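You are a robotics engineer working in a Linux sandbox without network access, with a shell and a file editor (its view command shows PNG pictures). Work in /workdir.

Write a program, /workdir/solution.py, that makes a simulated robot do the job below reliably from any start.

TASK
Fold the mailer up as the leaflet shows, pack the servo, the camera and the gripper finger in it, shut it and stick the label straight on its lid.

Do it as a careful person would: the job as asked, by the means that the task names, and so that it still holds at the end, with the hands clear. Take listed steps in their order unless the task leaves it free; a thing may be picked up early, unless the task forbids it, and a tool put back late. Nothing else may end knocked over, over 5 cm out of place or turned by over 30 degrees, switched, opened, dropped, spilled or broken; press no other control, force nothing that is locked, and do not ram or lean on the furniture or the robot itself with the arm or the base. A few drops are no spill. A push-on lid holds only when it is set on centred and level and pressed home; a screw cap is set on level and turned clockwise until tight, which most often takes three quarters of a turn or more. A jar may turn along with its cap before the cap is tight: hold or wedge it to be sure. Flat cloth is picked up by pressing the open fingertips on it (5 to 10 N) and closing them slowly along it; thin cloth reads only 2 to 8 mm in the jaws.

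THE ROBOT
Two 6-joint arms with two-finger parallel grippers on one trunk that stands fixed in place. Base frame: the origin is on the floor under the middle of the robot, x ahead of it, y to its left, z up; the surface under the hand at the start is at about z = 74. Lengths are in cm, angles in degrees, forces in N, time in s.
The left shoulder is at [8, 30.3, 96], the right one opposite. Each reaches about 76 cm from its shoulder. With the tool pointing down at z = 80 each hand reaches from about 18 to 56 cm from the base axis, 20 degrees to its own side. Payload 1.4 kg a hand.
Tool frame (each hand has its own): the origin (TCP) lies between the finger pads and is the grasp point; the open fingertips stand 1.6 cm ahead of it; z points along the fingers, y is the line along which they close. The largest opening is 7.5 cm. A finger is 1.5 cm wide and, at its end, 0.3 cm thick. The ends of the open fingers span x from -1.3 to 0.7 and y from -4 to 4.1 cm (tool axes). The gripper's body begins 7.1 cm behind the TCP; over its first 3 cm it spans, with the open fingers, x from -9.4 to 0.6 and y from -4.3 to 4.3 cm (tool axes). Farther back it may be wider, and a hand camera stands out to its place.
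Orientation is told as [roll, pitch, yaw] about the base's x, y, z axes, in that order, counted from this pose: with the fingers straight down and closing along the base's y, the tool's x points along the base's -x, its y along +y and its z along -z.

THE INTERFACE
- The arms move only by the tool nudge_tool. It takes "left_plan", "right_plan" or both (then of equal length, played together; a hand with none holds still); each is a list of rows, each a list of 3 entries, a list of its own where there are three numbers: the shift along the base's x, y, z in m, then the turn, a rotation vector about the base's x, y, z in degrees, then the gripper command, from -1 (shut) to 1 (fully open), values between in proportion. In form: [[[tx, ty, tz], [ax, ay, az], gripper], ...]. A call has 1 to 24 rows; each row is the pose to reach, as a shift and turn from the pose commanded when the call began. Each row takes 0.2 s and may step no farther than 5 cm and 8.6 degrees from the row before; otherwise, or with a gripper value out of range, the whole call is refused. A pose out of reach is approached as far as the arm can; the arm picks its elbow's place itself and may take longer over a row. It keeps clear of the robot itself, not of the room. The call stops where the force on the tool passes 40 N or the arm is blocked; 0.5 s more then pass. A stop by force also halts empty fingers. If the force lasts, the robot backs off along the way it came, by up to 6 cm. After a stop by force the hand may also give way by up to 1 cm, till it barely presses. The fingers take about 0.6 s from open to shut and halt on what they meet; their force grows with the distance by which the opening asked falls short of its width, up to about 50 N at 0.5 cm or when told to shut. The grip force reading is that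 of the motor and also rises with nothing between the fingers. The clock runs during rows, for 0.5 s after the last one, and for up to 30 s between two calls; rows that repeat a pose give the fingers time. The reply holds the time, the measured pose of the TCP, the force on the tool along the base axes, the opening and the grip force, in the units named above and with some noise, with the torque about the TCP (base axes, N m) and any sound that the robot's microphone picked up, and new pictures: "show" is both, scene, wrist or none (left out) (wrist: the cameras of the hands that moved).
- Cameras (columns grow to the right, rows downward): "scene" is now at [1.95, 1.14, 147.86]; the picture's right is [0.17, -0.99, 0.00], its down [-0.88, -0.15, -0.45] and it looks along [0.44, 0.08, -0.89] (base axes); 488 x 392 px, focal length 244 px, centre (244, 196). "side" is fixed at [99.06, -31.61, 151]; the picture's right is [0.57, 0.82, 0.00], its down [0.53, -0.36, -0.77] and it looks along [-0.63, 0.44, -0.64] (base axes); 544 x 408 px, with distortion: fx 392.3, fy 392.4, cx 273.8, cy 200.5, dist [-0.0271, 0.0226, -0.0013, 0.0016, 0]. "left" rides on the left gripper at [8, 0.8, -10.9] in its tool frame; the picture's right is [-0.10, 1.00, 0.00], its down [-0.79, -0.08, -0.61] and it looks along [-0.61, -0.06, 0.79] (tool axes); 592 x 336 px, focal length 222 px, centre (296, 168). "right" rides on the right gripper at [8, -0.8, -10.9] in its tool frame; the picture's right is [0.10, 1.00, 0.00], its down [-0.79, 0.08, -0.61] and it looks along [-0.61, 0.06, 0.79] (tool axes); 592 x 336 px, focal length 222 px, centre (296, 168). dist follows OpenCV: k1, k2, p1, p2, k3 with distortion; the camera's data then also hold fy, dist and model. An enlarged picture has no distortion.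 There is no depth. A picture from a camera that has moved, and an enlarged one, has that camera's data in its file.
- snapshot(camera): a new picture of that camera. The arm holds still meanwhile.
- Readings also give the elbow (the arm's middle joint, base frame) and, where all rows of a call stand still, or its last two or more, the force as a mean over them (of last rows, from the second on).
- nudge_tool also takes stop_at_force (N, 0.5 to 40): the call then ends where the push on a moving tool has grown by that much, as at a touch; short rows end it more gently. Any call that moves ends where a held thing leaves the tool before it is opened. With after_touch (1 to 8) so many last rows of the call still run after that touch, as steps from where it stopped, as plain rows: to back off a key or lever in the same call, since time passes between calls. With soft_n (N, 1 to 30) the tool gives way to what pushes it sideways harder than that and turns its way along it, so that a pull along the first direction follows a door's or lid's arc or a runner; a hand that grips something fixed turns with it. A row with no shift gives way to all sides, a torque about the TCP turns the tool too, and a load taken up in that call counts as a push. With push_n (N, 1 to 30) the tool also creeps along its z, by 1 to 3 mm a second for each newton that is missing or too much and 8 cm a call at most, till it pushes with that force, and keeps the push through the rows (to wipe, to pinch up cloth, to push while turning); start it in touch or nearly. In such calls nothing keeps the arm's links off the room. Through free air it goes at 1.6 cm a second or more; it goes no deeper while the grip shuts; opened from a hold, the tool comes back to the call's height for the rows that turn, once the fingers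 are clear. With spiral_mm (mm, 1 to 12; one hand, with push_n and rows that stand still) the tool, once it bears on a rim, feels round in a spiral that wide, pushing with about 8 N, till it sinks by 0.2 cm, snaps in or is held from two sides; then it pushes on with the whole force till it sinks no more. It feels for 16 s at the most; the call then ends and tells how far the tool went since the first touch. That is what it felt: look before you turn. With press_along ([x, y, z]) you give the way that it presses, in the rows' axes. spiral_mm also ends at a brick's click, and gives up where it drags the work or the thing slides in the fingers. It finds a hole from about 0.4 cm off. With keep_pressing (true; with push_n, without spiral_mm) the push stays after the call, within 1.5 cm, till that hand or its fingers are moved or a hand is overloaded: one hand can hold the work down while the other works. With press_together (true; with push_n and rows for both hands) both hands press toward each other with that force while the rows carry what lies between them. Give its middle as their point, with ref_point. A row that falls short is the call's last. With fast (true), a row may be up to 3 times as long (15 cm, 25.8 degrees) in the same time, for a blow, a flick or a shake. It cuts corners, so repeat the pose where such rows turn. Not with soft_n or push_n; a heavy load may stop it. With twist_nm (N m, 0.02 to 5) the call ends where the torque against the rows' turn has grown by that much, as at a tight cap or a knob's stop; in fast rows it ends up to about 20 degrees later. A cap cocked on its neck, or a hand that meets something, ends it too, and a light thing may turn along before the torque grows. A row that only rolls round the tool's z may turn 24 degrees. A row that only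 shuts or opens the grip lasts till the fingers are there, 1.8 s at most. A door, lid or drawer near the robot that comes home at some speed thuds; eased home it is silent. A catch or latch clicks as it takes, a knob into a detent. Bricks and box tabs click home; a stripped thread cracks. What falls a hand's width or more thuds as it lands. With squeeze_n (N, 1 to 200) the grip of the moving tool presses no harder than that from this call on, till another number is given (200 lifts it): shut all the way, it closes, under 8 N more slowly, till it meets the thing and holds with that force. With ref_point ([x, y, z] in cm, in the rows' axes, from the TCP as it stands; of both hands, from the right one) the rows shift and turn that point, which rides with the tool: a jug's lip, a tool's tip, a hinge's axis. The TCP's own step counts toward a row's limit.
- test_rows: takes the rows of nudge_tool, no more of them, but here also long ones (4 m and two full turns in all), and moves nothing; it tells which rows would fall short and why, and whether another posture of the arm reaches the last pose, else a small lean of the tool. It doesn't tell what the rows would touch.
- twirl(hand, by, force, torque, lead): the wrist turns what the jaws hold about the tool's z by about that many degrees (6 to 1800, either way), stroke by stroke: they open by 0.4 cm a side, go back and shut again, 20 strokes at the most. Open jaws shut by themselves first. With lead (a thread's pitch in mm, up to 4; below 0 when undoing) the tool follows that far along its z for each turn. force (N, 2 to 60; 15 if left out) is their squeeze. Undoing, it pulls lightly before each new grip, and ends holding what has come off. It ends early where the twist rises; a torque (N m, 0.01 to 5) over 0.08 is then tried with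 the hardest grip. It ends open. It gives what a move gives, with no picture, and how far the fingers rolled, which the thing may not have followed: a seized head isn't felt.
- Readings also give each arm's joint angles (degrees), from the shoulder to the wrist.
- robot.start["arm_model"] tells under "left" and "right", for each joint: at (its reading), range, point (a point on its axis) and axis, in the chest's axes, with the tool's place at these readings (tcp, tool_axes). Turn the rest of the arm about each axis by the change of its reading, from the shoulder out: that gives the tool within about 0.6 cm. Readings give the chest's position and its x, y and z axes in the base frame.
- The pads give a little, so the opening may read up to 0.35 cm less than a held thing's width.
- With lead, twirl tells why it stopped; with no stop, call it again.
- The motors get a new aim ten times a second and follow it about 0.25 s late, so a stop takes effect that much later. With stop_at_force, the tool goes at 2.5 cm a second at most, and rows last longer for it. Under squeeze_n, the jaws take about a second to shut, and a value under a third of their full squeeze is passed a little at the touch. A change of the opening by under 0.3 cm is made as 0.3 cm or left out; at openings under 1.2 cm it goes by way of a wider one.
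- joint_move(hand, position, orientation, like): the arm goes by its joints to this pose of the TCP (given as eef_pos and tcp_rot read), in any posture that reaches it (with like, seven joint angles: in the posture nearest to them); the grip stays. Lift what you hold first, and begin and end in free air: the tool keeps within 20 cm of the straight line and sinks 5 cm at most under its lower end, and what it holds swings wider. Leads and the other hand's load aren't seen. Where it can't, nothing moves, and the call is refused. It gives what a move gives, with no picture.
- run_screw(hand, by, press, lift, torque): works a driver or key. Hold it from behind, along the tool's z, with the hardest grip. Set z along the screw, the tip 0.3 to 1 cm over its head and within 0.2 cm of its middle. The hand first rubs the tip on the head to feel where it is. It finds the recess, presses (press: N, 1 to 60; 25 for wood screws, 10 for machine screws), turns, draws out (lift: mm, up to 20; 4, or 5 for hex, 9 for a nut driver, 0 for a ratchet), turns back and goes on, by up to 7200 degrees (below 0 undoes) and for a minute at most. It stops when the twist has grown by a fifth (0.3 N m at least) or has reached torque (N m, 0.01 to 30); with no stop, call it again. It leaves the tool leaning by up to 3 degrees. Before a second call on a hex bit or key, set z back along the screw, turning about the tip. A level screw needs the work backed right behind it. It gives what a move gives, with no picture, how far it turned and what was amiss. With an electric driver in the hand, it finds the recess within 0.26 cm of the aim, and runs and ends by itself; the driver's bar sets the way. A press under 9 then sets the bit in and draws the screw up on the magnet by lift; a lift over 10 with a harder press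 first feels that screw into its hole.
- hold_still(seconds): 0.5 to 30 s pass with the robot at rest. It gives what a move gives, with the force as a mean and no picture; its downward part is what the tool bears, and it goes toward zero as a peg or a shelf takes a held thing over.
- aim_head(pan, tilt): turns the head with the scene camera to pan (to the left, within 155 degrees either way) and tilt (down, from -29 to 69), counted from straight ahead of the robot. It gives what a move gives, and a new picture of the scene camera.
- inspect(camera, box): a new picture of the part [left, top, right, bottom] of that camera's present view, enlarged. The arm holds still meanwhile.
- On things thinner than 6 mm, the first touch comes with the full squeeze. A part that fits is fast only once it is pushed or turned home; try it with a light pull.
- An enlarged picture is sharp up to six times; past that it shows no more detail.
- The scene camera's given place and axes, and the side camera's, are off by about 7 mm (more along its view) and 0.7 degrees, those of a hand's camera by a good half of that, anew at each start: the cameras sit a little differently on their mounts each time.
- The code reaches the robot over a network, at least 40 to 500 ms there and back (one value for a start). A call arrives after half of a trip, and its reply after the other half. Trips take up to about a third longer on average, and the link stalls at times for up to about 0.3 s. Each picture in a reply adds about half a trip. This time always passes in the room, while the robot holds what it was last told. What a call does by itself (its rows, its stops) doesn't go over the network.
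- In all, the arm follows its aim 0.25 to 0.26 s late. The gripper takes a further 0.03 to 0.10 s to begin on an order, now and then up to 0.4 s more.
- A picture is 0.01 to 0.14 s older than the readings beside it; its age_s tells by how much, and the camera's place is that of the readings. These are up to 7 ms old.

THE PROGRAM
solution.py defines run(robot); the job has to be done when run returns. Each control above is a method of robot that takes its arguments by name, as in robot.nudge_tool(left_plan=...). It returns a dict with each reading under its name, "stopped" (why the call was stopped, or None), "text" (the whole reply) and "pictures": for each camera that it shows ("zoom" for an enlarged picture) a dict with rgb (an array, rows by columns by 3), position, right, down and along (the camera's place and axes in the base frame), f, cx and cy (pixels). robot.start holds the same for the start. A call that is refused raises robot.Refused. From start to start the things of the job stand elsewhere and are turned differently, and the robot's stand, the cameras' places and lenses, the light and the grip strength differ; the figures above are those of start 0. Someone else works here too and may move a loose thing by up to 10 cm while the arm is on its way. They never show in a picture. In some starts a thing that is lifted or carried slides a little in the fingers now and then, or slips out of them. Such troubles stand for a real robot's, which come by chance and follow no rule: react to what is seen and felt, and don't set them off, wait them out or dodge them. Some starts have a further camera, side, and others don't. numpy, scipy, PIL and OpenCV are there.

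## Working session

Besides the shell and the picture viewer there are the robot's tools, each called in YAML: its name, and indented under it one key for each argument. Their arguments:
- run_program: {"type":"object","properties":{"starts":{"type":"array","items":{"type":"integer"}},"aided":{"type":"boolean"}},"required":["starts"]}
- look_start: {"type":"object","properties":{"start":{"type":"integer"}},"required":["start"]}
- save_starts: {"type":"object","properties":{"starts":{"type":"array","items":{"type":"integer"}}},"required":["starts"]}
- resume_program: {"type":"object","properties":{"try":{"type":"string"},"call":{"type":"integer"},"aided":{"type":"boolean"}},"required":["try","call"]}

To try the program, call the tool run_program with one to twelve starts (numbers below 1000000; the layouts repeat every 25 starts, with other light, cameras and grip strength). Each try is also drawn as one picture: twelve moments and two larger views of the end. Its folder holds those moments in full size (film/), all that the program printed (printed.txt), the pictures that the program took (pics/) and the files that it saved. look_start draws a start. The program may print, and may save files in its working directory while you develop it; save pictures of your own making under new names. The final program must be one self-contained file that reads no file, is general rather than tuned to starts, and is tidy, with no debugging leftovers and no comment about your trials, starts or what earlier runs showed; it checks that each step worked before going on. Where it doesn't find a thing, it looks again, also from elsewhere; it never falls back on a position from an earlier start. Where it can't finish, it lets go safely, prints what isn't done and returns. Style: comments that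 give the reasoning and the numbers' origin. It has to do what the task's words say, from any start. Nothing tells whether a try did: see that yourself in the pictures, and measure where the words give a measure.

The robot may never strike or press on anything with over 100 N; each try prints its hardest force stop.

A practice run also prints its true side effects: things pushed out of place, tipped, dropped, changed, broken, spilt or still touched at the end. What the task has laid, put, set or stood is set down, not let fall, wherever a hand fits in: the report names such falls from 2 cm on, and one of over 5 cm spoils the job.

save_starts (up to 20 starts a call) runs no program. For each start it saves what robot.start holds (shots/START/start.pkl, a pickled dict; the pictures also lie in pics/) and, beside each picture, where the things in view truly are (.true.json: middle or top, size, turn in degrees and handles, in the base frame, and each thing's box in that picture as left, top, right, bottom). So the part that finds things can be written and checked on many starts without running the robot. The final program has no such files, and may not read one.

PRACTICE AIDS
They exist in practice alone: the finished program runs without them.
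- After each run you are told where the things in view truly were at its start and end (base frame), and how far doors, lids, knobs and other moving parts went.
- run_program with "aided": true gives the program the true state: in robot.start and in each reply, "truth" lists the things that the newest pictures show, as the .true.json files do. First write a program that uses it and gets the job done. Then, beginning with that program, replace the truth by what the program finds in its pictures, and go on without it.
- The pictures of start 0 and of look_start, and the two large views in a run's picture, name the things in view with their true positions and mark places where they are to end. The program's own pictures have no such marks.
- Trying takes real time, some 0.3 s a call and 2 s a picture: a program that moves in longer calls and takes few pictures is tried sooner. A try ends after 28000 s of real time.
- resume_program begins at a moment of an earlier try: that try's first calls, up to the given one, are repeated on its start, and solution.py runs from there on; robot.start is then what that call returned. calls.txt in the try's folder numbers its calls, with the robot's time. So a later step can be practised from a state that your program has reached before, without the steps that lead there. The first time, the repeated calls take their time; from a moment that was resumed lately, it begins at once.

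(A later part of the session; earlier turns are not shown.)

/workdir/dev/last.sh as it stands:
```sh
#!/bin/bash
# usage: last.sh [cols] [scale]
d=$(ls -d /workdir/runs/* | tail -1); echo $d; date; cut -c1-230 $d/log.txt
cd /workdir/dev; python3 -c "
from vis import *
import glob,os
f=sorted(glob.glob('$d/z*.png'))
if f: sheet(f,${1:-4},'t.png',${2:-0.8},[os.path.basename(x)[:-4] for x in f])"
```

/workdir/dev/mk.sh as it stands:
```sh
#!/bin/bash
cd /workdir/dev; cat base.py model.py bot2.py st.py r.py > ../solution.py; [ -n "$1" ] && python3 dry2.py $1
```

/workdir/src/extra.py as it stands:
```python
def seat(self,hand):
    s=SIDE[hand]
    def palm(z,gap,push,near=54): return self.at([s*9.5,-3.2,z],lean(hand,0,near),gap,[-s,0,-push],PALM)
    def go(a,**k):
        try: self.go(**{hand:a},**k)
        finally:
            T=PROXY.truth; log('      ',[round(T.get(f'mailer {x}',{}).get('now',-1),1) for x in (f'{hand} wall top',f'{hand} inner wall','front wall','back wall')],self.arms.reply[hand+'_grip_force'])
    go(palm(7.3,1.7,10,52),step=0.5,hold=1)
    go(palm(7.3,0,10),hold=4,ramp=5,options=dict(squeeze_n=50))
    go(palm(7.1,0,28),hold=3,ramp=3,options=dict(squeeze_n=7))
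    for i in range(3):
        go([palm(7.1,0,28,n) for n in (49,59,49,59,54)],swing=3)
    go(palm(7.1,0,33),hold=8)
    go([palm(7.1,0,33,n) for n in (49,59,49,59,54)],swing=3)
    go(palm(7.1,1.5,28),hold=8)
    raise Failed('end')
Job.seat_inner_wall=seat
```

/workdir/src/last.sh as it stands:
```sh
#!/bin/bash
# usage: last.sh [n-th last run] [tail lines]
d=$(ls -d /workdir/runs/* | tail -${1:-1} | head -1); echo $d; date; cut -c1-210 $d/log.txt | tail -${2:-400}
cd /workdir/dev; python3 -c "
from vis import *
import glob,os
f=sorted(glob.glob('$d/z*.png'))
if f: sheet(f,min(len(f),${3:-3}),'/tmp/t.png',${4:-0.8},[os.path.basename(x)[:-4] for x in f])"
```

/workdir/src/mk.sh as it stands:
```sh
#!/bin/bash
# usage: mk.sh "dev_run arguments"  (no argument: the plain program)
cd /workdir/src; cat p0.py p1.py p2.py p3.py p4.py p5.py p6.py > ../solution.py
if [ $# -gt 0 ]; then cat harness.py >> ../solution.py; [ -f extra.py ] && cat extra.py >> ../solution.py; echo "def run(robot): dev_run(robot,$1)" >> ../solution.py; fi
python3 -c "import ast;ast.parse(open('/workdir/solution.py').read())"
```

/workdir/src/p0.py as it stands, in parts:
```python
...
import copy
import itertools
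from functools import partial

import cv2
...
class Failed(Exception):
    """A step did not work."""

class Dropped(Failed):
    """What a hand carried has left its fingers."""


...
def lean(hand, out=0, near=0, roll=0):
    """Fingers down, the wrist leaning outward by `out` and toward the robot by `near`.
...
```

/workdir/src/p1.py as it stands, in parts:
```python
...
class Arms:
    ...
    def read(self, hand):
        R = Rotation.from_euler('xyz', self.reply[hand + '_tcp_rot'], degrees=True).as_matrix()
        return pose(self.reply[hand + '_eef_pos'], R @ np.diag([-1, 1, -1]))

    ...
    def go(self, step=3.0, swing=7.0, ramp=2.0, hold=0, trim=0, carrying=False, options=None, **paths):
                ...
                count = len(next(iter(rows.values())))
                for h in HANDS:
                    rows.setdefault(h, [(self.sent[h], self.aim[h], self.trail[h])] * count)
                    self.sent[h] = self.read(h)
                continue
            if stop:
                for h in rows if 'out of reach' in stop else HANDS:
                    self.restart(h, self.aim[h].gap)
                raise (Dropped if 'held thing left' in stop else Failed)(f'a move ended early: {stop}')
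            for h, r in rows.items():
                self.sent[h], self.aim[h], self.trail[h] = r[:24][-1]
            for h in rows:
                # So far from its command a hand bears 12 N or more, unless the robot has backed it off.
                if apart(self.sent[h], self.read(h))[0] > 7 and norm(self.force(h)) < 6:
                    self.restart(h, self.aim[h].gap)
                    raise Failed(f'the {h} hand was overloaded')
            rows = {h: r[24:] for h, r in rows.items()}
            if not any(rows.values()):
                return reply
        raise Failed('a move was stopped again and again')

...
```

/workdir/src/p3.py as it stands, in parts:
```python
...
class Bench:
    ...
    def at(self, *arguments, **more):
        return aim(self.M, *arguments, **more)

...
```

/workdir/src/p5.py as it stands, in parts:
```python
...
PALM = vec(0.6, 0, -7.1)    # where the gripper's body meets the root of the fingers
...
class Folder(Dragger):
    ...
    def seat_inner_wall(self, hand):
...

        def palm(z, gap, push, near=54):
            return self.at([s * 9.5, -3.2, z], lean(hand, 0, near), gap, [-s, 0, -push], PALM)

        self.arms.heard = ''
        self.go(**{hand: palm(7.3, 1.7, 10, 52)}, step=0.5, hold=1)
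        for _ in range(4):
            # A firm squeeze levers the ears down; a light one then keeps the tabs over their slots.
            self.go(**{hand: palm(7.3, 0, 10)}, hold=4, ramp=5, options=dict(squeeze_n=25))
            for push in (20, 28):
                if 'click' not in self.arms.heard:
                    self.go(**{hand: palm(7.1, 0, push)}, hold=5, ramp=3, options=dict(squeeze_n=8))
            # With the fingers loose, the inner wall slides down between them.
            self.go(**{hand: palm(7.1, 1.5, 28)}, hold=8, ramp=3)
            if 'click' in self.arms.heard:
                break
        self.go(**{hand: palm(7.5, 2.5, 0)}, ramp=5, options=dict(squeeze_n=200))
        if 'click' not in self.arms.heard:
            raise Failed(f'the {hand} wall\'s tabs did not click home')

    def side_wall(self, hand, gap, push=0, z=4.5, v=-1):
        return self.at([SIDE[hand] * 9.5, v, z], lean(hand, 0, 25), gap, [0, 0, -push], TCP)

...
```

```bash
cd /workdir/src; ./last.sh 1 30 | cut -c1-170
```

```text
/workdir/runs/073_start9
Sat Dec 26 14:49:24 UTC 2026
=== 8,3 folding the right side call 118 t 0 14:47:37
119 _go  r[9.3,-3.0,8.5] e[-0.2,0.2,1.2] F[5,-13,24] g2.09  MAI(39.8,-1.6,0.1,-90) SER(28.5,40.4,0.9,28) CAM(27.8,25.1,0.9,112) GRI(45.3,44.8,0.9,16) LAB(33.0,-38.2,7.5,-
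       [43.4, 116.7, -1, 89.8] 31.2
120 _go  r[9.7,-3.1,8.1] e[0.2,0.1,0.8] F[6,-7,18] g0.92  Ri=124 Rt=54 
       [54.3, 124.1, -1, 89.8] 43.6
121 _go  r[9.6,-3.6,7.3] e[0.1,-0.4,0.2] F[1,-5,32] g2.05  Ri=118 Rt=45 
       [45.1, 118.2, -1, 89.9] 5.0
122 _go  r[9.6,-3.4,7.3] e[0.1,-0.2,0.2] F[1,-4,27] g1.66  Ri=115 Rt=56 
       [55.7, 114.8, -1, 89.9] 3.2
123 _go  r[9.7,-3.3,7.3] e[0.2,-0.1,0.2] F[4,-4,29] g1.07  Rt=64 
       [63.8, 115.5, -1, 89.9] 4.3
124 _go  r[9.8,-3.3,7.4] e[0.3,-0.1,0.3] F[2,-3,26] g1.03  Ri=106 Rt=75 
       [74.6, 105.6, -1, 89.9] 4.3
125 _go  r[9.9,-3.5,7.1] e[0.4,-0.3,0] F[2,-1,29] g1.03  Ri=103 Rt=77 
       [77.2, 103.0, -1, 89.9] 4.7
126 _go  r[10,-3.5,6.9] e[0.5,-0.3,-0.2] F[2,-4,29] g1.04  Ri=91 Rt=90 heard: click, click
       [89.7, 90.7, -1, 89.9] 5.4
127 _go  r[9.6,-3.3,7.2] e[0.1,-0.1,0.1] F[1,-1,25] g1.54  
       [90.6, 89.7, -1, 90.1] 0.2
FAILED Failed('end')

STATE Lbe=91 Ri=90 Ro=90 Rt=91 Lo=1 Lfe=90 Rfe=90 Lt=1 Rw=0 B=90
```

```bash
cd /workdir/src; python3 - <<'E'
s=open('extra.py').read()
i=s.index('    go(palm(7.3,1.7'); j=s.index("    raise Failed('end')")
s=s[:i]+'''    self.arms.heard=''
    go(palm(7.3,1.7,10,52),step=0.5,hold=1)
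    go(palm(7.1,0,26),hold=1,ramp=3,options=dict(squeeze_n=13))
    for i in range(8):
        go([palm(7.1,0,min(32,26+1.5*i),n) for n in (47,61,47,61,54)],swing=3.5)
        if 'click' in self.arms.heard: break
'''+s[j:]
open('extra.py','w').write(s)
E
./mk.sh "resume=('071_start9',(8,3))"
```

```text
(no output)
```

resume_program:
  try: "071_start9"
  call: 118
  aided: true

```text
start 9: the program ran to its end; ended at 244 s after 6 calls; force stops 0; side effects: spares box left back ear is still touched; spares box right side is still touched; spares box right inner is still touched; spares box right roll is still touched; picture: runs/074_start9/film.png
truly, at the start (base frame, cm): mailer middle [41.5, -2.2, 74.1], turned -100.0 degrees; servo middle [28.5, 40.4, 74.9], turned 28.0 degrees; mailer inside top [41.9, -2.3, 74.3], turned -100.0 degrees; camera middle [27.8, 25.1, 74.9], turned 112.0 degrees; gripper finger middle [45.3, 44.8, 74.9], turned 16.0 degrees; label middle [33.0, -38.2, 81.5], turned -105.0 degrees; mailer left front ear middle [34.4, 11.6, 74.1], turned to -0.0 degrees (shut 90.0, open 0.0); label feeder middle [37.1, -39.3, 77.7], turned -105.0 degrees; mailer left inner wall middle [45.2, 18.1, 74.1], turned to 0.0 degrees (shut 90.0, open 0.0); mailer left wall top middle [44.5, 14.5, 74.1], turned to 0.0 degrees (shut 90.0, open 0.0); mailer left outer wall middle [43.9, 10.8, 74.1], turned to 0.0 degrees (shut 90.0, open 0.0); mailer front wall middle [32.1, -0.5, 74.1], turned to 0.0 degrees (shut 90.0, open 0.0); mailer left back ear middle [53.0, 8.2, 74.1], turned to 0.0 degrees (shut 90.0, open 0.0); mailer right inner wall middle [37.8, -22.5, 74.1], turned to 0.0 degrees (shut 90.0, open 0.0); mailer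 right wall top middle [38.5, -18.9, 74.1], turned to 0.0 degrees (shut 90.0, open 0.0); mailer back wall middle [50.9, -3.9, 74.1], turned to -0.0 degrees (shut 90.0, open 0.0)
truly, at the end (base frame, cm): mailer middle [40.1, -1.7, 74.3], turned -91.0 degrees; servo middle [28.5, 40.4, 74.9], turned 28.0 degrees; mailer inside top [40.4, -1.7, 74.4], turned -91.0 degrees; camera middle [27.8, 25.1, 74.9], turned 112.0 degrees; gripper finger middle [45.3, 44.8, 74.9], turned 16.0 degrees; label middle [33.0, -38.2, 81.5], turned -105.0 degrees; mailer left back ear middle [43.5, 7.7, 77.7], turned to 91.7 degrees (shut 90.0, open 0.0); mailer right outer wall middle [39.8, -11.5, 77.7], turned to 89.7 degrees (shut 90.0, open 0.0); mailer left outer wall middle [40.3, 11.6, 74.3], turned to 0.6 degrees (shut 90.0, open 0.0); mailer left front ear middle [36.6, 7.8, 77.6], turned to 91.2 degrees (shut 90.0, open 0.0); mailer right front ear middle [36.3, -11.1, 77.6], turned to 89.5 degrees (shut 90.0, open 0.0); mailer left wall top middle [40.3, 15.3, 74.4], turned to 0.8 degrees (shut 90.0, open 0.0); mailer right lid wing middle [45.9, -13.0, 87.2], turned to 0.2 degrees (shut 90.0, open 0.0); mailer back wall middle [46.2, -1.8, 77.8], turned to 89.5 degrees (shut 90.0, open 0.0); mailer left inner wall middle [40.3, 18.1, 76.6], turned to 40.5 degrees (shut 90.0, open 0.0); mailer left lid wing middle [46.2, 9.4, 87.3], turned to 0.2 degrees (shut 90.0, open 0.0)
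truly, parts that move: mailer left front ear turns from 90 (shut) to 0 (open) degrees: -0 at the start, -0 to 92.1 on the way, 91.2 at the end; mailer left inner wall turns from 90 (shut) to 0 (open) degrees: 0 at the start, 0 to 40.5 on the way, 40.5 at the end; mailer left wall top turns from 90 (shut) to 0 (open) degrees: 0 at the start, 0 to 0.8 on the way, 0.8 at the end; mailer left outer wall turns from 90 (shut) to 0 (open) degrees: 0 at the start, 0 to 0.7 on the way, 0.6 at the end; mailer front wall turns from 90 (shut) to 0 (open) degrees: 0 at the start, 0 to 0 on the way, 0 at the end; mailer left back ear turns from 90 (shut) to 0 (open) degrees: 0 at the start, 0 to 91.8 on the way, 91.7 at the end; mailer right inner wall turns from 90 (shut) to 0 (open) degrees: 0 at the start, 0 to 118.9 on the way, 99.4 at the end; mailer right wall top turns from 90 (shut) to 0 (open) degrees: 0 at the start, 0 to 80.9 on the way, 80.9 at the end
STOP Failed('a move ended early: stopped in row 17 (right hand): the arm was blocked; the commanded pose is now the measured one')
```

```bash
cd /workdir/src; ./last.sh 1 30 | cut -c1-130
```

```text
/workdir/runs/074_start9
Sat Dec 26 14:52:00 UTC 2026
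=== 8,3 folding the right side call 118 t 0 14:49:56
119 _go  r[9.3,-3.1,8.6] e[-0.2,0.1,1.3] F[4,-12,23] g2.09  MAI(39.7,-1.7,0.1,-90) SER(28.5,40.4,0.9,28) CAM(27.8,25.1,0.9,112) GR
       [43.5, 116.8, -1, 89.8] 31.6
120 _go  r[9.3,-3.3,7.5] e[-0.2,-0.1,0.4] F[2,-8,28] g2.51  Ri=112 
       [44.8, 112.0, -1, 89.8] 15.2
121 _go  r[9.3,-2.3,7.8] e[-0.2,0.9,0.7] F[3,-1,21] g1.90  Rt=51 
       [50.6, 114.4, -1, 89.9] 10.7
122 _go  r[9.6,-2.3,7.6] e[0.1,0.9,0.5] F[5,2,21] g1.02  Ri=119 Rt=61 
       [60.9, 118.7, -1, 89.9] 11.0
123 _go  r[9.6,-2.3,7.6] e[0.1,0.9,0.5] F[3,3,20] g1.06  Ri=112 Rt=68 
       [67.7, 112.2, -1, 89.9] 13.2
124 _go  r[9.9,6.1,4.1] e[0,0,0] F[1,1,4] g0.99  MAI(40.1,-1.7,0.3,-91,t1) Ri=99 Rt=81 heard: click, click stopped in row 17 (righ
       [80.9, 99.4, -1, 89.5] 9.1
FAILED Failed('a move ended early: stopped in row 17 (right hand): the arm was blocked; the commanded pose is now the measured one

STATE Lbe=92 Ri=99 Ro=90 Rt=81 Lo=1 Lfe=91 Rfe=90 Lt=1 Rw=0 B=90
```

```bash
cd /workdir/src; rm extra.py; python3 - <<'E'
s=open('p5.py').read()
i=s.index("        def palm(z, gap, push, near=54):"); j=s.index("    def side_wall(self, hand, gap")
s=s[:i]+'''        def palm(z, gap, push, near=54):
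            return self.at([s * 9.5, -3.2, z], lean(hand, 0, near), gap, [-s, 0, -push], PALM)

        self.arms.heard = ''
        self.go(**{hand: palm(7.3, 1.7, 10, 52)}, step=0.5, hold=1)
        # The squeeze levers the ears down. Rocking makes the fingers slide, so that the card slips down between them.
        for squeeze in (13, 13, 13, 13, 13, 20, 8, 8, 30, 13, 8, 13):
            with suppress(Stopped):
                self.go(**{hand: [palm(7.1, 0, 26, near) for near in (54, 48, 60, 48, 60, 54)]}, swing=3, ramp=3,
                        options=dict(squeeze_n=squeeze))
            if 'click' in self.arms.heard:
                break
        with suppress(Stopped):
            self.go(**{hand: palm(7.1, 1.5, 24)}, hold=4, ramp=3)
        self.go(**{hand: palm(7.5, 2.5, 0)}, ramp=5, options=dict(squeeze_n=200))
        if 'click' not in self.arms.heard:
            raise Failed(f'the {hand} wall\\'s tabs did not click home')

'''+s[j:]
open('p5.py','w').write(s)
s=open('p0.py').read()
s=s.replace('''class Dropped(Failed):''','''class Stopped(Failed):
    """The robot ended a move early: it was blocked or overloaded."""


class Dropped(Failed):''').replace("import itertools\n","import itertools\nfrom contextlib import suppress\n")
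open('p0.py','w').write(s)
s=open('p1.py').read()
s=s.replace("raise (Dropped if 'held thing left' in stop else Failed)(","raise (Dropped if 'held thing left' in stop else Stopped)(").replace("raise Failed(f'the {h} hand was overloaded')","raise Stopped(f'the {h} hand was overloaded')")
open('p1.py','w').write(s)
E
./mk.sh "resume=('071_start9',(8,3))"; cat p6.py
```

```text
# ---------------------------------------------------------------- packing, shutting, labelling

LID_TOP = 6.9       # of the shut lid
LABEL_U = 2.5       # where the leaflet shows the label on the lid, its long side from front to back


def lid_edge(lid):
    """The crease between lid and tuck flap, with the lid that far down from upright."""
    return vec(0, 6.15 - 11.94 * sin(lid), 6.95 + 11.94 * cos(lid))


class Job(Folder):
    """Packs the box, shuts it and labels it."""

    def pack(self, name):
        u = BERTHS[name][0]
        for _ in range(5):
            self.park()
            self.look()
            self.find_spare(name, self.spares[name][:2, 3])
            if np.all(np.abs(apply(inv(self.M), self.spares[name][:3, 3])[:2]) < (9, 6)):
                return
            way = self.packing_grip(name, self.spares[name])
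            if way is None:
                self.set_aside(name, footprint(self.M, [box(-20, 20, -14, 14)]))
            elif self.take(name, way):
                break
        else:
            raise Failed(f'the {name} could not be taken')
        _, near, v = way

        def berth(side=u):
            return self.M @ flat(side, v, 0, CARD)

        # Low over the table for as long as can be; then over the side wall, 7.1 high, and in.
        self.carry(over(berth(-17), near, 0, 3.5, -2), swing=8)
        self.look()
        self.carry([over(berth(-16), near, 0, 8.3, -2.5), over(berth(0.8 * u), near, 0, 8.3, -2.5),
                    over(berth(), near, 0, 3, -0.6)], step=2.5)
        gap = self.set_down(berth(), near)
        self.spares[name] = berth() @ inv(grip_frame(name, np.eye(4), way[0]))
        self.go(left=[over(berth(0.8 * u), near, gap, 9, -2.5), over(berth(-15), near, gap, 12, -4)])

    def check_packed(self):
        """All three must lie inside; one that is seen elsewhere on the table is packed again."""
        self.park()
        view = self.zoom(self.M[:3, 3] + 2 * Z, 15)
        for name in SPARES:
            if spot_spare(view, name, self.M[:2, 3] - 11, self.M[:2, 3] + 11)[0] < 1.6:
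                self.pack(name)

    def wing(self, hand, bend, gap, back=0, push=0, lid=0, out=42):
        s = SIDE[hand]
        frame = self.M @ about(vec(0, 6.15, 6.95), U, lid)
        point = s * (8.72 + 4.4 * cos(bend)), 6.15 - 4.4 * sin(bend), 15.1
        return aim(frame, point, turn(Z, -s * bend) @ lean(hand, out, 0, 90), gap, tip=TCP).but(back=back, push=-push * Z)

    def bend_wings(self):
        """Both hands turn the wings in, and by them lower the lid till they enter the box."""
        self.go(**{h: self.at([SIDE[h] * 21, 2, 22], lean(h, 35, 0, 70), 3.5) for h in HANDS}, step=4.5, swing=8)
        self.approach(lambda: {h: self.wing(h, 0, 3.5, 7) for h in HANDS})
        self.both(self.wing, [(0, 3.5)])
        self.both(self.wing, [(0, 0)], hold=2)
        for hand in HANDS:
            self.check_grip(hand)
        self.both(self.wing, [(bend, 0, 0, 1) for bend in (20, 35, 55, 70, 82, 94)], step=1.5)
        self.folds.update(each('wing', 90))
        self.both(self.wing, [(94, 0, 0, 2.5, lid) for lid in (5, 10, 15, 20, 25, 30, 34, 38)], step=1.5)
        self.folds['lid'] = 38
        self.check_follows(*HANDS)

    def backstop(self, push=0, off=0, z=4.5, u=1):
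        """The left hand behind the back wall, which keeps the box from sliding away."""
        return self.at([u, 6.75 + off, z], lean('left', 45, -10, 90), 0, [0, -push, 0])

    def bend_flap(self):
        """The right hand takes the tuck flap from the side and bends it down; the left lets go of its wing."""
        def flap(lid, bend, gap, back=0, push=(0, 0)):
            along = vec(0, -sin(lid + bend), cos(lid + bend))
            dip = np.interp(lid + bend, [38, 65, 100], [4.5, 3, 1.5])
            R = turn(Z, -1.5 * back) @ tool(vec(-cos(dip), 0, -sin(dip)), along)
            return self.at(lid_edge(lid) + 3.6 * along + (8.3 + back) * U, R, gap, [0, push[0], -push[1]], TCP)

        def let_go(hand):
            self.go(**{hand: self.wing(hand, 90, 1.5, lid=38)}, hold=1)
            self.go(**{hand: self.wing(hand, 90, 1.5, 3.3, lid=38, out=34)})

        self.go(right=self.wing('right', 91, 0, lid=38), left=self.wing('left', 93, 0, push=5, lid=38))
        let_go('right')
        self.go(right=self.at([16, -7, 15], lean('right', 25, 50, 20), 3))
        self.go(right=self.arms.by_joints('right', flap(38, 0, 3, 6), [10, 10, 140, -50, 12, 105]))
        self.go(right=flap(38, 0, 3))
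        self.pinch('right', flap(38, 0, 0))
        self.go(right=flap(38, 0, 0, push=(0, 1)), left=self.wing('left', 91, 0, lid=38))
        let_go('left')
        self.go(left=[self.at([-16, -7, 14], lean('left', 25, 45, 25), 0), self.at([-15, 7, 12], lean('left', 35, 0, 80), 0),
                      self.backstop(0, 1.5, 8, -1.5), self.backstop(0, 0.8), self.backstop(0, 0.1)])
        for lid, bend, push in ((40, 22, 2), (42, 50, 2), (42, 75, 2), (42, 104, 2), (40, 75, 1), (38, 52, 0)):
            self.go(right=flap(lid, bend, 0, push=(push, push / 2)), left=self.backstop(0.8 * push),
                    step=1.5, hold=1, trim=0.6)
        self.check_grip('right')
        self.go(right=flap(37, 49, 2.5), left=self.backstop(0, 0.3), hold=2)
        self.go(right=flap(37, 49, 2.5, 8))
        self.folds.update(lid=35, flap=48)

    def shut_lid(self):
        """One finger on the lid and one on the flap steer the flap behind the front wall; then the lid is pressed."""
        def astride(lid, bend, radius=5, lift=0, push=(0, 0), more=0, u=1):
            on_flap = (lid_edge(lid) + radius * vec(0, -sin(lid + bend), cos(lid + bend))
                       + (0.14 + more) * vec(0, cos(lid + bend), sin(lid + bend)))
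            on_lid = lid_edge(lid) + 2.6 * vec(0, sin(lid), -cos(lid)) + (0.14 + lift + more) * vec(0, cos(lid), sin(lid))
            span = on_lid - on_flap
            gap, near = min(7.5, norm(span)), max(12, heading(span[1:]))
            return self.at(on_flap + vec(u, gap / 2 * cos(near), gap / 2 * sin(near)), lean('right', 12, near, 90),
                           gap, [0, push[0], -push[1]])

        def on_lid(lid, push, lift=0):
            return self.at(lid_edge(lid) + 2 * vec(0, sin(lid), -cos(lid)) + vec(1, 0, 0.2 + lift),
                           lean('right', 20, 10, 90), 0, [0, 0, -push])

        self.go(right=self.arms.by_joints('right', astride(40, 48, lift=2, u=20).but(back=6), [20, 27, 99, 30, 70, -61]))
        self.look()
        self.go(right=astride(40, 48, lift=2).but(back=6), left=self.backstop(0, 0.1))
        for waypoint in ((40, 50, 5, 2, (0, 0.5)), (42, 65, 5, 1.5, (0.5, 1.5)), (44, 80, 5, 0.8, (1.5, 2.5)),
                         (46, 95, 5, 0.3, (2.5, 2.5)), (48, 108, 5, 0, (2.5, 2.5)), (51, 118, 4.7, 0, (2, 2.5)),
                         (58, 118, 4.4, 0, (2, 3)), (64, 116, 4, 0, (2, 3)), (70, 112, 3.3, 0, (2, 3))):
            self.go(right=astride(*waypoint), left=self.backstop(0.6 * waypoint[4][0]), step=0.7, hold=1, trim=0.6)
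            self.folds.update(lid=waypoint[0], flap=waypoint[1])
        self.go(right=astride(70, 112, 3.3, more=0.8), left=self.backstop(0, 0.5), hold=2)
        self.go(right=[astride(70, 112, 3.3, more=0.8).but(back=4), on_lid(67, 0, 4), on_lid(67, 0, 1)])
        self.go(right=[on_lid(lid, push) for lid, push in ((72, 2), (80, 4), (88, 6), (90, 15))], step=0.7, hold=2)
        self.folds.update(lid=90, flap=90)
        shut = self.arms.miss('right')[2] < 0.4
        self.go(right=[on_lid(90, 0), on_lid(90, 0, 6)], left=[self.backstop(0, 1), self.backstop(0, 1.5, 10, -5)], ramp=5)
        self.go(**{h: self.at([SIDE[h] * 19, -4, 17], lean(h, 20, 20, 70), 2) for h in HANDS}, step=4.5)
        self.look({'lid': (30, 90)})
        if not shut or self.folds['lid'] < 83:
            raise Failed('the lid is not shut')
        self.folds['lid'] = 90

    def take_label(self):
        """The lower finger lifts the label's free end; then the fingers shut on it and peel it off."""
        def low(v, z, gap):
            return aim(self.label, vec(0, v, z) + gap / 2 * vec(0, cos(33), sin(33)), lean('right', 0, 33, 90), gap)

        for _ in range(3):
            self.find_label()
            self.go(right=[low(-6, 11, 4), low(-6.5, 4, 4)], step=4.5, swing=8, hold=1)
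            # The hand's own camera tells where the label lies to the fingers, also in height.
            seen, share = fit_label(self.snap('right'), self.label, 0.1)
            if share > 0.4:
                break
            self.go(right=low(-6, 11, 4))
            self.park('right')
        else:
            raise Failed('the hand\'s camera does not see the label')
        self.label = seen
        self.go(right=low(-5.4, -1.2, 4))
        self.go(right=low(-5.2, -1.2, 4), trim=0.8)
        self.go(right=low(-3.3, -1.2, 4), step=0.5, trim=0.6)
        self.go(right=[low(-3.1, -0.3, 4), low(-2.6, 0.4, 4)], step=0.3, trim=0.6)
        self.go(right=[low(-2.5, 0.4, gap) for gap in (3.3, 2.6, 2, 1.4, 0.8, 0)], hold=2, trim=0.3)
        self.go(right=[low(v, z, 0) for v, z in ((-2.2, 1.5), (-1.3, 3), (-0.3, 4.5), (0.5, 6))], step=0.5)
        self.go(right=low(0.5, 10, 0), step=1.5)

    def stick_label(self):
        """Lays the label's far end on the lid, pins it there with the left hand, lets go and dabs it down."""
        def holding(v, z, gap=0):
            return self.at(vec(LABEL_U, v, LID_TOP + z) + gap / 2 * vec(0, cos(68), sin(68)), lean('right', 0, 68, 90), gap)

        def dab(v, z, push=0, u=LABEL_U):
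            return self.at([u, v, LID_TOP + z], lean('left', 30, -5, 90), 0, [0, 0, -push])

        self.go(right=self.at([18, -3, 18], lean('right', 0, 45, 90), 0))
        self.look()
        self.approach(lambda: dict(right=holding(-1.8, 6), left=dab(5, 7, u=-5)))
        self.go(right=holding(-1.8, 4), trim=0.8)
        for v, z in ((-1.75, 2.4), (-2.05, 1.3), (-2.15, 0.6)):
            self.go(right=holding(v, z), step=0.4, trim=0.6)
        self.go(left=[dab(3, 3), dab(3, 0.5)], step=1.5)
        self.go(left=dab(3, 0, 4), step=0.3, hold=1)
        self.go(right=holding(-2.15, 0.6, 1), hold=2)
        self.go(right=holding(-5.5, 0.9, 1), step=0.5)
        self.go(right=self.at([12, -7, 13], lean('right', 0, 50, 90), 1), step=2)
        # Wiping would drag the box along.
        last = 3
        for v in (0.5, -1.5, -3.2):
            self.go(left=[dab(last, 1), dab(v, 1), dab(v, 0, 6)], step=1, ramp=3, hold=1)
            last = v
        self.go(left=[dab(last, 0), dab(last, 5), dab(0, 9, u=-15)])
        self.park()
        frame, share = fit_label(self.zoom(apply(self.M, [0, 0, LID_TOP]), 13), self.M @ pose([LABEL_U, 0, LID_TOP]), 0.003)
        if share < 0.4:
            raise Failed('the label is not on the lid')

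    def back_off(self):
        """Takes all force off, sets down what is held, and draws both hands back along their fingers."""
        for hand in HANDS:
            self.arms.aim[hand] = Aim(self.arms.true(hand), self.arms.aim[hand].gap)
        self.held = None
        for hand in HANDS:
            now = self.arms.aim[hand]
            loose = now.but(gap=min(7.5, self.arms.gap(hand) + 1.2))
            self.go(**{hand: loose}, hold=2, options=dict(squeeze_n=200))
            if now.T[2, 3] < TABLE + 20:
                self.go(**{hand: [loose.but(back=5), loose.but(back=5, shift=6 * Z)]})
        self.park()

    def steps(self):
        """What is to be done, each with the moves that do it. A step that fails is begun anew."""
        def side(hand):
            return [partial(move, hand) for move in (self.raise_side_wall, self.roll_inner_wall, self.seat_inner_wall)]

        return [('measuring the blank', [self.calibrate]), ('finding the things', [self.survey]),
                ('laying the blank straight', [self.lay_straight]),
                ('bending the inner walls', [self.bend_inner_walls]),
                ('folding the back ears', [self.fold_back_ears]),
                ('raising the front wall', [self.raise_front_wall]),
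                *((f'folding the {h} front ear', [partial(self.fold_front_ear, h)]) for h in HANDS[::-1]),
                ('folding the right side', [self.raise_back_wall, *side('right'), self.change_holder]),
                ('folding the left side', [self.hold_right_wall, *side('left'), self.slide_box]),
                *((f'packing the {name}', [partial(self.pack, name)]) for name in SPARES),
                ('checking what is packed', [self.check_packed]),
                ('bending the wings', [self.bend_wings]), ('bending the flap', [self.bend_flap]),
                ('shutting the lid', [self.shut_lid]), ('sticking the label on', [self.take_label, self.stick_label])]


def run(robot):
    job = Job(robot)
    for what, moves in job.steps():
        for move in moves:
            move()
```

resume_program:
  try: "071_start9"
  call: 118
  aided: true

```text
start 9: the program ran to its end; ended at 503 s after 159 calls; force stops 0; side effects: none; picture: runs/075_start9/film.png
truly, at the start (base frame, cm): mailer middle [41.5, -2.2, 74.1], turned -100.0 degrees; servo middle [28.5, 40.4, 74.9], turned 28.0 degrees; mailer inside top [41.9, -2.3, 74.3], turned -100.0 degrees; camera middle [27.8, 25.1, 74.9], turned 112.0 degrees; gripper finger middle [45.3, 44.8, 74.9], turned 16.0 degrees; label middle [33.0, -38.2, 81.5], turned -105.0 degrees; mailer left front ear middle [34.4, 11.6, 74.1], turned to -0.0 degrees (shut 90.0, open 0.0); label feeder middle [37.1, -39.3, 77.7], turned -105.0 degrees; mailer left inner wall middle [45.2, 18.1, 74.1], turned to 0.0 degrees (shut 90.0, open 0.0); mailer left wall top middle [44.5, 14.5, 74.1], turned to 0.0 degrees (shut 90.0, open 0.0); mailer left outer wall middle [43.9, 10.8, 74.1],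 turned to 0.0 degrees (shut 90.0, open 0.0); mailer front wall middle [32.1, -0.5, 74.1], turned to 0.0 degrees (shut 90.0, open 0.0); mailer left back ear middle [53.0, 8.2, 74.1], turned to 0.0 degrees (shut 90.0, open 0.0); mailer right inner wall middle [37.8, -22.5, 74.1], turned to 0.0 degrees (shut 90.0, open 0.0); mailer right wall top middle [38.5, -18.9, 74.1], turned to 0.0 degrees (shut 90.0, open 0.0); mailer back wall middle [50.9, -3.9, 74.1], turned to -0.0 degrees (shut 90.0, open 0.0)
truly, at the end (base frame, cm): mailer middle [42.9, -0.1, 74.1], turned -79.0 degrees; servo middle [44.1, 7.3, 75.2], turned -1.0 degrees; mailer inside top [43.3, 0.0, 74.3], turned -79.0 degrees; camera middle [42.9, 1.7, 75.2], turned 176.0 degrees; gripper finger middle [45.3, -4.4, 75.2], turned 20.0 degrees; label middle [33.0, -38.2, 81.5], turned -105.0 degrees; mailer left wall top middle [41.0, 9.3, 81.0], turned to 88.2 degrees (shut 90.0, open 0.0); mailer right wall top middle [44.8, -9.4, 81.0], turned to 88.0 degrees (shut 90.0, open 0.0); mailer left lid wing middle [40.9, 8.5, 79.1], turned to 88.1 degrees (shut 90.0, open 0.0); mailer right lid wing middle [44.4, -8.7, 79.1], turned to 89.0 degrees (shut 90.0, open 0.0); mailer left front ear middle [37.7, 8.6, 77.5], turned to 89.5 degrees (shut 90.0, open 0.0); mailer left outer wall middle [41.0, 9.6, 77.6], turned to 89.6 degrees (shut 90.0, open 0.0); mailer left inner wall middle [41.1, 8.9, 77.6], turned to 92.2 degrees (shut 90.0, open 0.0); mailer right outer wall middle [44.9, -9.7, 77.6], turned to 89.6 degrees (shut 90.0, open 0.0); mailer right inner wall middle [44.7, -9.0, 77.6], turned to 91.4 degrees (shut 90.0, open 0.0); mailer left back ear middle [44.3, 9.9, 77.4], turned to 89.6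 degrees (shut 90.0, open 0.0)
truly, parts that move: mailer left front ear turns from 90 (shut) to 0 (open) degrees: -0 at the start, -0 to 96.6 on the way, 89.5 at the end; mailer left inner wall turns from 90 (shut) to 0 (open) degrees: 0 at the start, 0 to 137.3 on the way, 92.2 at the end; mailer left wall top turns from 90 (shut) to 0 (open) degrees: 0 at the start, -1.5 to 90.4 on the way, 88.2 at the end; mailer left outer wall turns from 90 (shut) to 0 (open) degrees: 0 at the start, 0 to 90.4 on the way, 89.6 at the end; mailer front wall turns from 90 (shut) to 0 (open) degrees: 0 at the start, 0 to 90.1 on the way, 89.2 at the end; mailer left back ear turns from 90 (shut) to 0 (open) degrees: 0 at the start, 0 to 94.5 on the way, 89.6 at the end; mailer right inner wall turns from 90 (shut) to 0 (open) degrees: 0 at the start, 0 to 118.9 on the way, 91.4 at the end; mailer right wall top turns from 90 (shut) to 0 (open) degrees: 0 at the start, 0 to 90.1 on the way, 88 at the end
STOP Failed('the lid is not shut')
```

```bash
cd /workdir/src; ./last.sh 1 100 | cut -c1-170
```

```text
/workdir/runs/075_start9
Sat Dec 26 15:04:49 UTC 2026
185 _go  l[-40.5,-12.0,3.6] e[0.3,-0.5,-0.3] F[1,1,-2] g3.54  SER(33.5,39.8,4.1,-4) 
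186 _go  l[-17.1,-4.0,3.8] e[-0.1,-0.8,-0.4] F[-1,-1,-1] g3.54  SER(41.2,16.1,4.4,0,t1) 
187 LOOK [ 43.9  -1.1 -90.2] err [-0.5  0.  -0.2] n 162  
188 _go  l[-4.9,-2.3,3.4] e[-0.1,-0.5,-0.4] F[-1,-2,0] g3.54  SER(42.6,3.8,3.8,-1,t1) 
189 _go  l[-4.9,-1.6,1.8] e[-0.1,-0.4,-0.4] F[1,1,-1] g3.54  SER(43.4,3.9,2.2,-1,t1) 
190 _go  l[-4.9,-1.5,0.8] e[-0.1,-0.3,0.1] F[0,0,4] g3.54  SER(43.4,3.8,1.2,-1,t1) 
191 _go  l[-4.8,-1.4,0.8] e[0,-0.2,0.1] F[-1,-2,1] g4.64  
192 _go  l[-4.9,-1.6,3.1] e[-0.1,-0.4,-0.6] F[1,0,-1] g4.64  
193 _go  l[-15.2,-5.4,12.2] e[-0.2,-0.2,-0.5] F[1,2,1] g4.64  
=== 11,0 packing the camera call 193 t 354 14:58:59
194 _go  l[-38.8,-19.1,25.6] e[0.2,-0.1,-0.4] F[0,-1,0] g00 r[37.0,-19.3,25.9] e[0,-0.5,-0.1] F[-1,-1,0] g00  
195 LOOK [ 43.8  -0.9 -91.1] err [-0.5  0.  -0.1] n 160  
196 SPOT camera 3.46 [ 27.1  25.1 114. ] err [-0.7  0.   2. ]
197 _go  l[-25.6,-17.4,6.9] e[0.1,-0.2,-0.6] F[-1,1,1] g6.31  
198 SPOT camera 3.41 [ 26.9  25.2 114. ] err [-0.9  0.1  2. ]
199 _go  l[-25.6,-17.8,2.4] e[0.2,-0.4,-0.5] F[0,0,0] g6.31  
200 _go  l[-25.8,-17.5,0.5] e[0,-0.1,0.1] F[1,0,0] g6.31  
201 _go  l[-25.8,-17.2,0.7] e[0,0.2,0.3] F[-1,-1,0] g3.35  CAM(28.1,25.2,0.9,114) 
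202 _go  l[-25.6,-17.6,3.7] e[0.1,-0.1,-0.2] F[0,0,-1] g3.34  CAM(27.7,25.1,4.0,114) 
203 _go  l[-17.2,-3.7,3.4] e[-0.2,-0.5,-0.8] F[-1,-2,1] g3.34  CAM(41.2,16.2,3.6,179,t1) 
204 LOOK [ 43.8  -0.9 -91.2] err [-0.5  0.  -0.2] n 165  
205 _go  l[0.8,-2.0,3.2] e[0.2,-0.2,-0.5] F[1,1,0] g3.34  CAM(41.9,-1.9,3.2,178,t10) 
206 _go  l[0.7,-1.5,1.9] e[0.1,-0.3,-0.3] F[1,0,0] g3.34  CAM(42.4,-1.9,1.9,178,t10) 
207 _go  l[0.7,-1.4,1.6] e[0.1,-0.2,0.9] F[-1,-4,7] g3.34  CAM(42.6,-1.9,1.7,178,t8) 
208 _go  l[0.7,-1.4,0.8] e[0.1,-0.2,0.1] F[-2,-2,1] g4.44  CAM(42.5,-1.8,1.2,178) 
209 _go  l[0.7,-1.4,3.4] e[0.1,-0.2,-0.4] F[2,1,-1] g4.44  
210 _go  l[-15.0,-5.4,12.3] e[0,-0.2,-0.4] F[1,2,0] g4.44  
=== 12,0 packing the gripper finger call 210 t 381 14:59:49
211 _go  l[-38.5,-20,25.5] e[0,-0.4,-0.5] F[0,0,0] g00 r[37.6,-18.5,25.9] e[0,-0.4,-0.1] F[1,0,-1] g00  
212 LOOK [ 43.8  -0.9 -91.2] err [-0.5  0.  -0.2] n 170  
213 SPOT gripper finger 3.66 [44.5 44.8 18. ] err [-0.8  0.   2. ]
214 _go  l[-44.8,-3.5,6.9] e[0.1,-0.6,-0.5] F[1,-1,0] g5.87  
215 SPOT gripper finger 3.37 [44.9 44.9 16. ] err [-0.4  0.1  0. ]
216 _go  l[-45.0,-3.1,2.5] e[0,-0.5,-0.4] F[0,0,1] g5.87  
217 _go  l[-44.9,-2.5,0.6] e[0,0.1,0.1] F[0,0,2] g5.87  
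218 _go  l[-44.9,-2.4,0.6] e[0,0.2,0.1] F[0,-2,2] g2.87  
219 _go  l[-44.7,-3.0,3.5] e[0.3,-0.4,-0.4] F[-1,-1,0] g2.53  GRI(44.8,44.5,3.9,18,t1) 
220 _go  l[-17.0,-4.3,4.0] e[0,-0.7,-0.3] F[0,0,0] g2.53  GRI(42.9,15.8,4.5,-2) 
221 LOOK [ 43.8  -0.9 -91.3] err [-0.5  0.  -0.3] n 164  
222 _go  l[5.1,-2.7,3.1] e[-0.1,-0.5,-0.6] F[-2,-2,-1] g2.53  GRI(43.5,-6.4,3.4,-2,t1) 
223 _go  l[5.1,-1.9,1.6] e[-0.1,-0.3,-0.7] F[-2,-4,1] g2.53  GRI(44.2,-6.3,1.9,-2,t1) 
224 _go  l[5.1,-2.0,0.9] e[-0.1,-0.4,0.1] F[-1,-2,4] g2.53  GRI(44.3,-6.3,1.2,-2,t1) 
225 _go  l[5.2,-1.8,1.0] e[0,-0.2,0.3] F[-1,-1,2] g3.63  GRI(44.2,-6.7,1.2,0) 
226 _go  l[5.1,-2.1,3.0] e[-0.1,-0.5,-0.7] F[-1,-1,0] g3.63  GRI(44.2,-6.7,1.2,-2) 
227 _go  l[-15.0,-5.9,12.4] e[0,-0.3,-0.3] F[2,3,1] g3.63  
=== 13,0 checking what is packed call 227 t 408 15:00:36
228 _go  l[-38.5,-19.8,25.6] e[0,-0.2,-0.4] F[0,0,-1] g00 r[37.6,-18.4,25.9] e[0.1,-0.4,-0.1] F[0,-1,0] g00  
229 SPOT servo 3.46 [42.7  3.6  0. ] err [-0.4  0.1  0. ]
229 SPOT camera 3.18 [42.  -2.1 -2. ] err [  -0.5   -0.1 -180. ]
229 SPOT gripper finger 3.33 [44.2 -6.8 -2. ] err [ 0.  -0.1  0. ]
=== 14,0 bending the wings call 229 t 410 15:00:43
230 _go  l[-20.9,1.6,21.9] e[0.1,-0.4,-0.1] F[1,-1,0] g3.50 r[21.2,1.8,21.7] e[0.2,-0.2,-0.3] F[0,-3,-2] g3.50  
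231 _go  l[-17.5,5.8,19.8] e[0.3,-0.3,-0.5] F[-1,-1,0] g3.50 r[17.8,6.0,20.1] e[0,-0.1,-0.2] F[-1,-3,0] g3.50  
232 LOOK [ 43.6  -1.3 -89.7] err [-0.5 -0.   0.3] n 159  
233 _go  l[-13.0,5.6,14.7] e[0.1,-0.5,-0.4] F[0,2,0] g3.50 r[13.2,6.0,15.0] e[0,-0.2,-0.1] F[0,0,0] g3.50  
234 _go  l[-13.1,5.6,14.7] e[0,-0.5,-0.4] F[0,2,0] g0.21 r[13.1,6.0,14.9] e[0,-0.2,-0.2] F[1,-1,0] g0.21  MAI(43.6,-1.5,0.2,-88) SER(42.5,3.3,1.2,1) CAM(42.0,-2.2,1.2,179
235 _go  l[-8.6,1.5,14.5] e[-0.2,-0.3,-0.6] F[-3,-3,0] g0.21 r[8.6,1.5,14.7] e[0.2,-0.3,-0.4] F[2,-1,3] g0.21  Rw=95 Lw=93 
236 _go  l[-9.0,-2.5,10.4] e[-0.6,-0.2,-0.3] F[0,1,2] g0.21 r[8.7,-2.5,10.6] e[0.2,-0.2,0] F[3,-3,6] g0.22  MAI(44.1,-1.2,0.1,-88) SER(43.0,3.6,1.2,1) CAM(42.4,-1.9,1.2,1
=== 15,0 bending the flap call 236 t 427 15:01:29
237 _go  l[-9.0,-2.5,10.3] e[-0.5,-0.2,-0.4] F[-1,0,6] g0.21 r[8.9,-2.5,10.8] e[0.2,-0.1,0.1] F[2,-1,0] g0.21  
238 _go  r[8.9,-2.6,10.5] e[0.2,-0.3,-0.2] F[-1,0,1] g1.52  Rw=88 
239 _go  r[9.0,-5.7,11.6] e[0.3,-0.2,-0.1] F[1,1,-2] g1.51  
240 _go  r[15.9,-7.2,15.0] e[-0.1,-0.2,0] F[-1,-1,-1] g3.01  lid=38 
242 _go  r[14.3,-3.5,18.9] e[0,-0.1,-0.3] F[1,0,1] g3.01  
243 _go  r[8.4,-3.5,19.1] e[0.1,-0.1,-0.1] F[0,-1,1] g3.01  
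244 _go  r[8.3,-3.4,18.9] e[0,0,-0.3] F[0,0,0] g0.20  GRI(44.5,-6.6,1.3,0) 
245 _go  l[-9.2,-2.5,10.3] e[-0.5,-0.2,-0.3] F[-1,-1,3] g0.21 r[8.3,-3.5,18.9] e[0,0,-0.3] F[0,1,-1] g0.20  Lw=90 
246 _go  l[-8.9,-2.6,10] e[-0.2,-0.3,-0.7] F[1,0,0] g1.51  
247 _go  l[-8.9,-5.7,11.4] e[-0.1,-0.2,-0.3] F[1,1,-1] g1.51  
249 _go  l[1.0,6.8,3.7] e[0,0,-0.8] F[1,3,-1] g00  MAI(42.4,0.8,0.7,-83,t3) SER(43.8,7.9,2.2,-5,t3) CAM(42.6,2.5,1.9,172,t3) GRI(44.5,-3.7,1.5,15,t3) Lw=87 lid=35 
250 _go  l[0.9,5.9,4.5] e[-0.1,-0.9,0] F[2,2,-1] g00 r[8.3,-4.7,17.7] e[0,0,-0.1] F[0,-1,3] g0.20  MAI(42.8,0.3,0.5,-81,t2) SER(44.0,7.4,1.7,-4,t2) CAM(42.9,1.9,1.5,173,t
251 _go  l[1.1,6.5,4.9] e[0.1,-0.3,0.4] F[0,-1,1] g00 r[8.5,-5.3,15.7] e[0.2,0.1,0] F[0,-1,0] g0.21  MAI(43.3,-0.3,0.2,-81) SER(44.5,6.9,1.2,-3) CAM(43.4,1.4,1.2,174) GRI
252 _go  l[0.9,6.9,4.8] e[-0.1,0.1,0.3] F[0,-2,1] g00 r[8.4,-5.3,14.0] e[0.1,-0.3,-0.2] F[1,-1,2] g0.24  MAI(43.6,-0.4,0.4,-79,t2) SER(44.6,6.8,1.3,-2,t2) CAM(43.6,1.3,1.
253 _go  l[1.2,7.2,4.8] e[0.2,0.5,0.3] F[0,0,1] g00 r[8.3,-4.4,13.2] e[0,-0.5,0.3] F[0,-2,2] g0.26  MAI(44.2,-0.9,1.1,-79,t5) SER(45.0,6.4,1.5,-1,t5) CAM(44.1,0.9,1.9,176
254 _go  l[0.8,7.2,4.2] e[-0.2,0.4,-0.3] F[0,-1,1] g00 r[8.5,-4.7,14.5] e[0.2,0.1,-0.1] F[2,0,2] g0.21  MAI(44.1,-0.7,0.6,-79,t3) SER(45.0,6.6,1.3,-1,t3) CAM(44.1,1.1,1.6
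255 _go  l[0.7,6.9,4.0] e[-0.3,0.2,-0.5] F[-1,-1,0] g00 r[8.3,-4.5,16.6] e[0,0.3,0.2] F[0,0,0] g0.20  MAI(43.5,-0.5,0.3,-80,t1) SER(44.6,6.8,1.2,-3,t1) CAM(43.5,1.3,1.3,1
256 _go  l[0.7,7.0,4.2] e[-0.3,0,-0.3] F[-1,-2,0] g00 r[8.3,-4.6,16.8] e[0,0.1,0.1] F[0,1,0] g2.50  flap=43 
257 _go  r[16.3,-4.7,16.5] e[0,-0.1,-0.3] F[1,1,0] g2.50  
=== 16,0 shutting the lid call 257 t 466 15:03:15
259 _go  r[21.2,-3.9,23.2] e[-0.1,0.1,0.3] F[1,1,0] g7.50  
260 LOOK [ 42.9  -0.5 -80.6] err [-0.6  0.   0.4] n 151 moved 
261 _go  l[1.2,7.1,4.5] e[0.2,0.2,0] F[2,2,0] g00 r[2.4,-3.8,23.0] e[0.2,0.2,0.1] F[2,-3,-2] g7.50  MAI(43.1,-0.4,0.1,-80) SER(44.1,6.9,1.2,-2) CAM(43.1,1.4,1.2,175) 
262 _go  l[1.0,7.0,4.5] e[0,0.2,0] F[2,1,-1] g00 r[1.2,-3.4,16.8] e[0.2,-0.5,-0.2] F[1,-2,1] g7.50  GRI(45.3,-4.7,1.2,19) flap=50 
263 _go  l[1.1,6.9,4.6] e[0.1,0.1,0.1] F[1,3,0] g00 r[1.2,-3.4,15.1] e[0.2,-0.4,-0.1] F[0,0,2] g7.50  flap=65 
264 _go  l[1.1,6.8,4.6] e[0.1,0.1,0.1] F[1,3,-1] g00 r[1.2,-3.3,13.2] e[0.2,-0.3,-0.4] F[1,-2,3] g6.91  lid=45 flap=80 
265 _go  l[1.1,6.8,4.6] e[0.1,0,0.1] F[0,3,-1] g00 r[1.3,-3.0,12.6] e[0.3,0,0] F[1,-1,2] g5.93  flap=97 
266 _go  l[1.1,6.8,4.6] e[0.1,0,0.1] F[1,3,0] g00 r[1.2,-2.8,11.6] e[0.2,0,-0.3] F[1,-2,3] g5.04  lid=48 flap=113 
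267 _go  l[1.0,6.8,4.6] e[0,0.1,0.1] F[0,1,1] g00 r[1.0,-2.5,10.9] e[0,0.1,-0.5] F[0,-1,2] g4.50  flap=125 
268 _go  l[1.0,6.7,4.6] e[0,0,0.1] F[1,1,0] g00 r[1.0,-2.6,10.9] e[0,0.4,0.4] F[2,-1,3] g3.99  lid=52 flap=130 
269 _go  l[1.0,6.7,4.6] e[0,0,0.1] F[1,3,-1] g00 r[0.9,-2.8,10.4] e[-0.1,0.6,0.8] F[1,0,4] g3.95  lid=55 
271 _go  l[0.8,6.6,4.6] e[-0.2,-0.2,0.1] F[1,1,0] g00 r[0.7,-3.7,9.3] e[-0.3,0.1,0.3] F[3,-3,4] g3.48  SER(43.8,7.3,1.2,-1) lid=66 flap=125 
272 _go  l[0.8,7.1,4.4] e[-0.2,-0.1,-0.1] F[-1,-2,0] g00 r[0.7,-4.1,9.5] e[-0.3,0,0.1] F[1,-1,0] g4.90  MAI(42.9,0.0,0.1,-79) lid=63 flap=108 
273 _go  r[0.6,-3.1,12.0] e[-0.4,-0.1,-0.1] F[-1,0,0] g00  flap=106 
274 _go  r[0.6,-4.1,7.9] e[-0.4,-0.3,0.8] F[1,-2,22] g00  lid=83 flap=96 
275 _go  l[-5.2,7.8,9.7] e[-0.2,-0.4,-0.3] F[1,2,-1] g00 r[0.8,-4.2,13.0] e[-0.2,-0.4,-0.1] F[2,-1,-1] g00  
276 _go  l[-19.1,-4.0,17.0] e[-0.1,0,0] F[0,1,0] g2.00 r[18.9,-4.4,16.9] e[-0.1,-0.4,-0.1] F[-1,3,0] g2.00  
277 LOOK [ 42.3  -0.  -78.5] err [-0.6  0.1  0.5] n 153  {'lid': 90}
FAILED Failed('the lid is not shut')

STATE Lbe=90 Ri=91 Ro=90 Rt=88 Lo=90 Lfe=90 Rfe=90 Lt=88 Rw=89 B=91 F=89 Li=92 Lw=88 lid=83 flap=96
```

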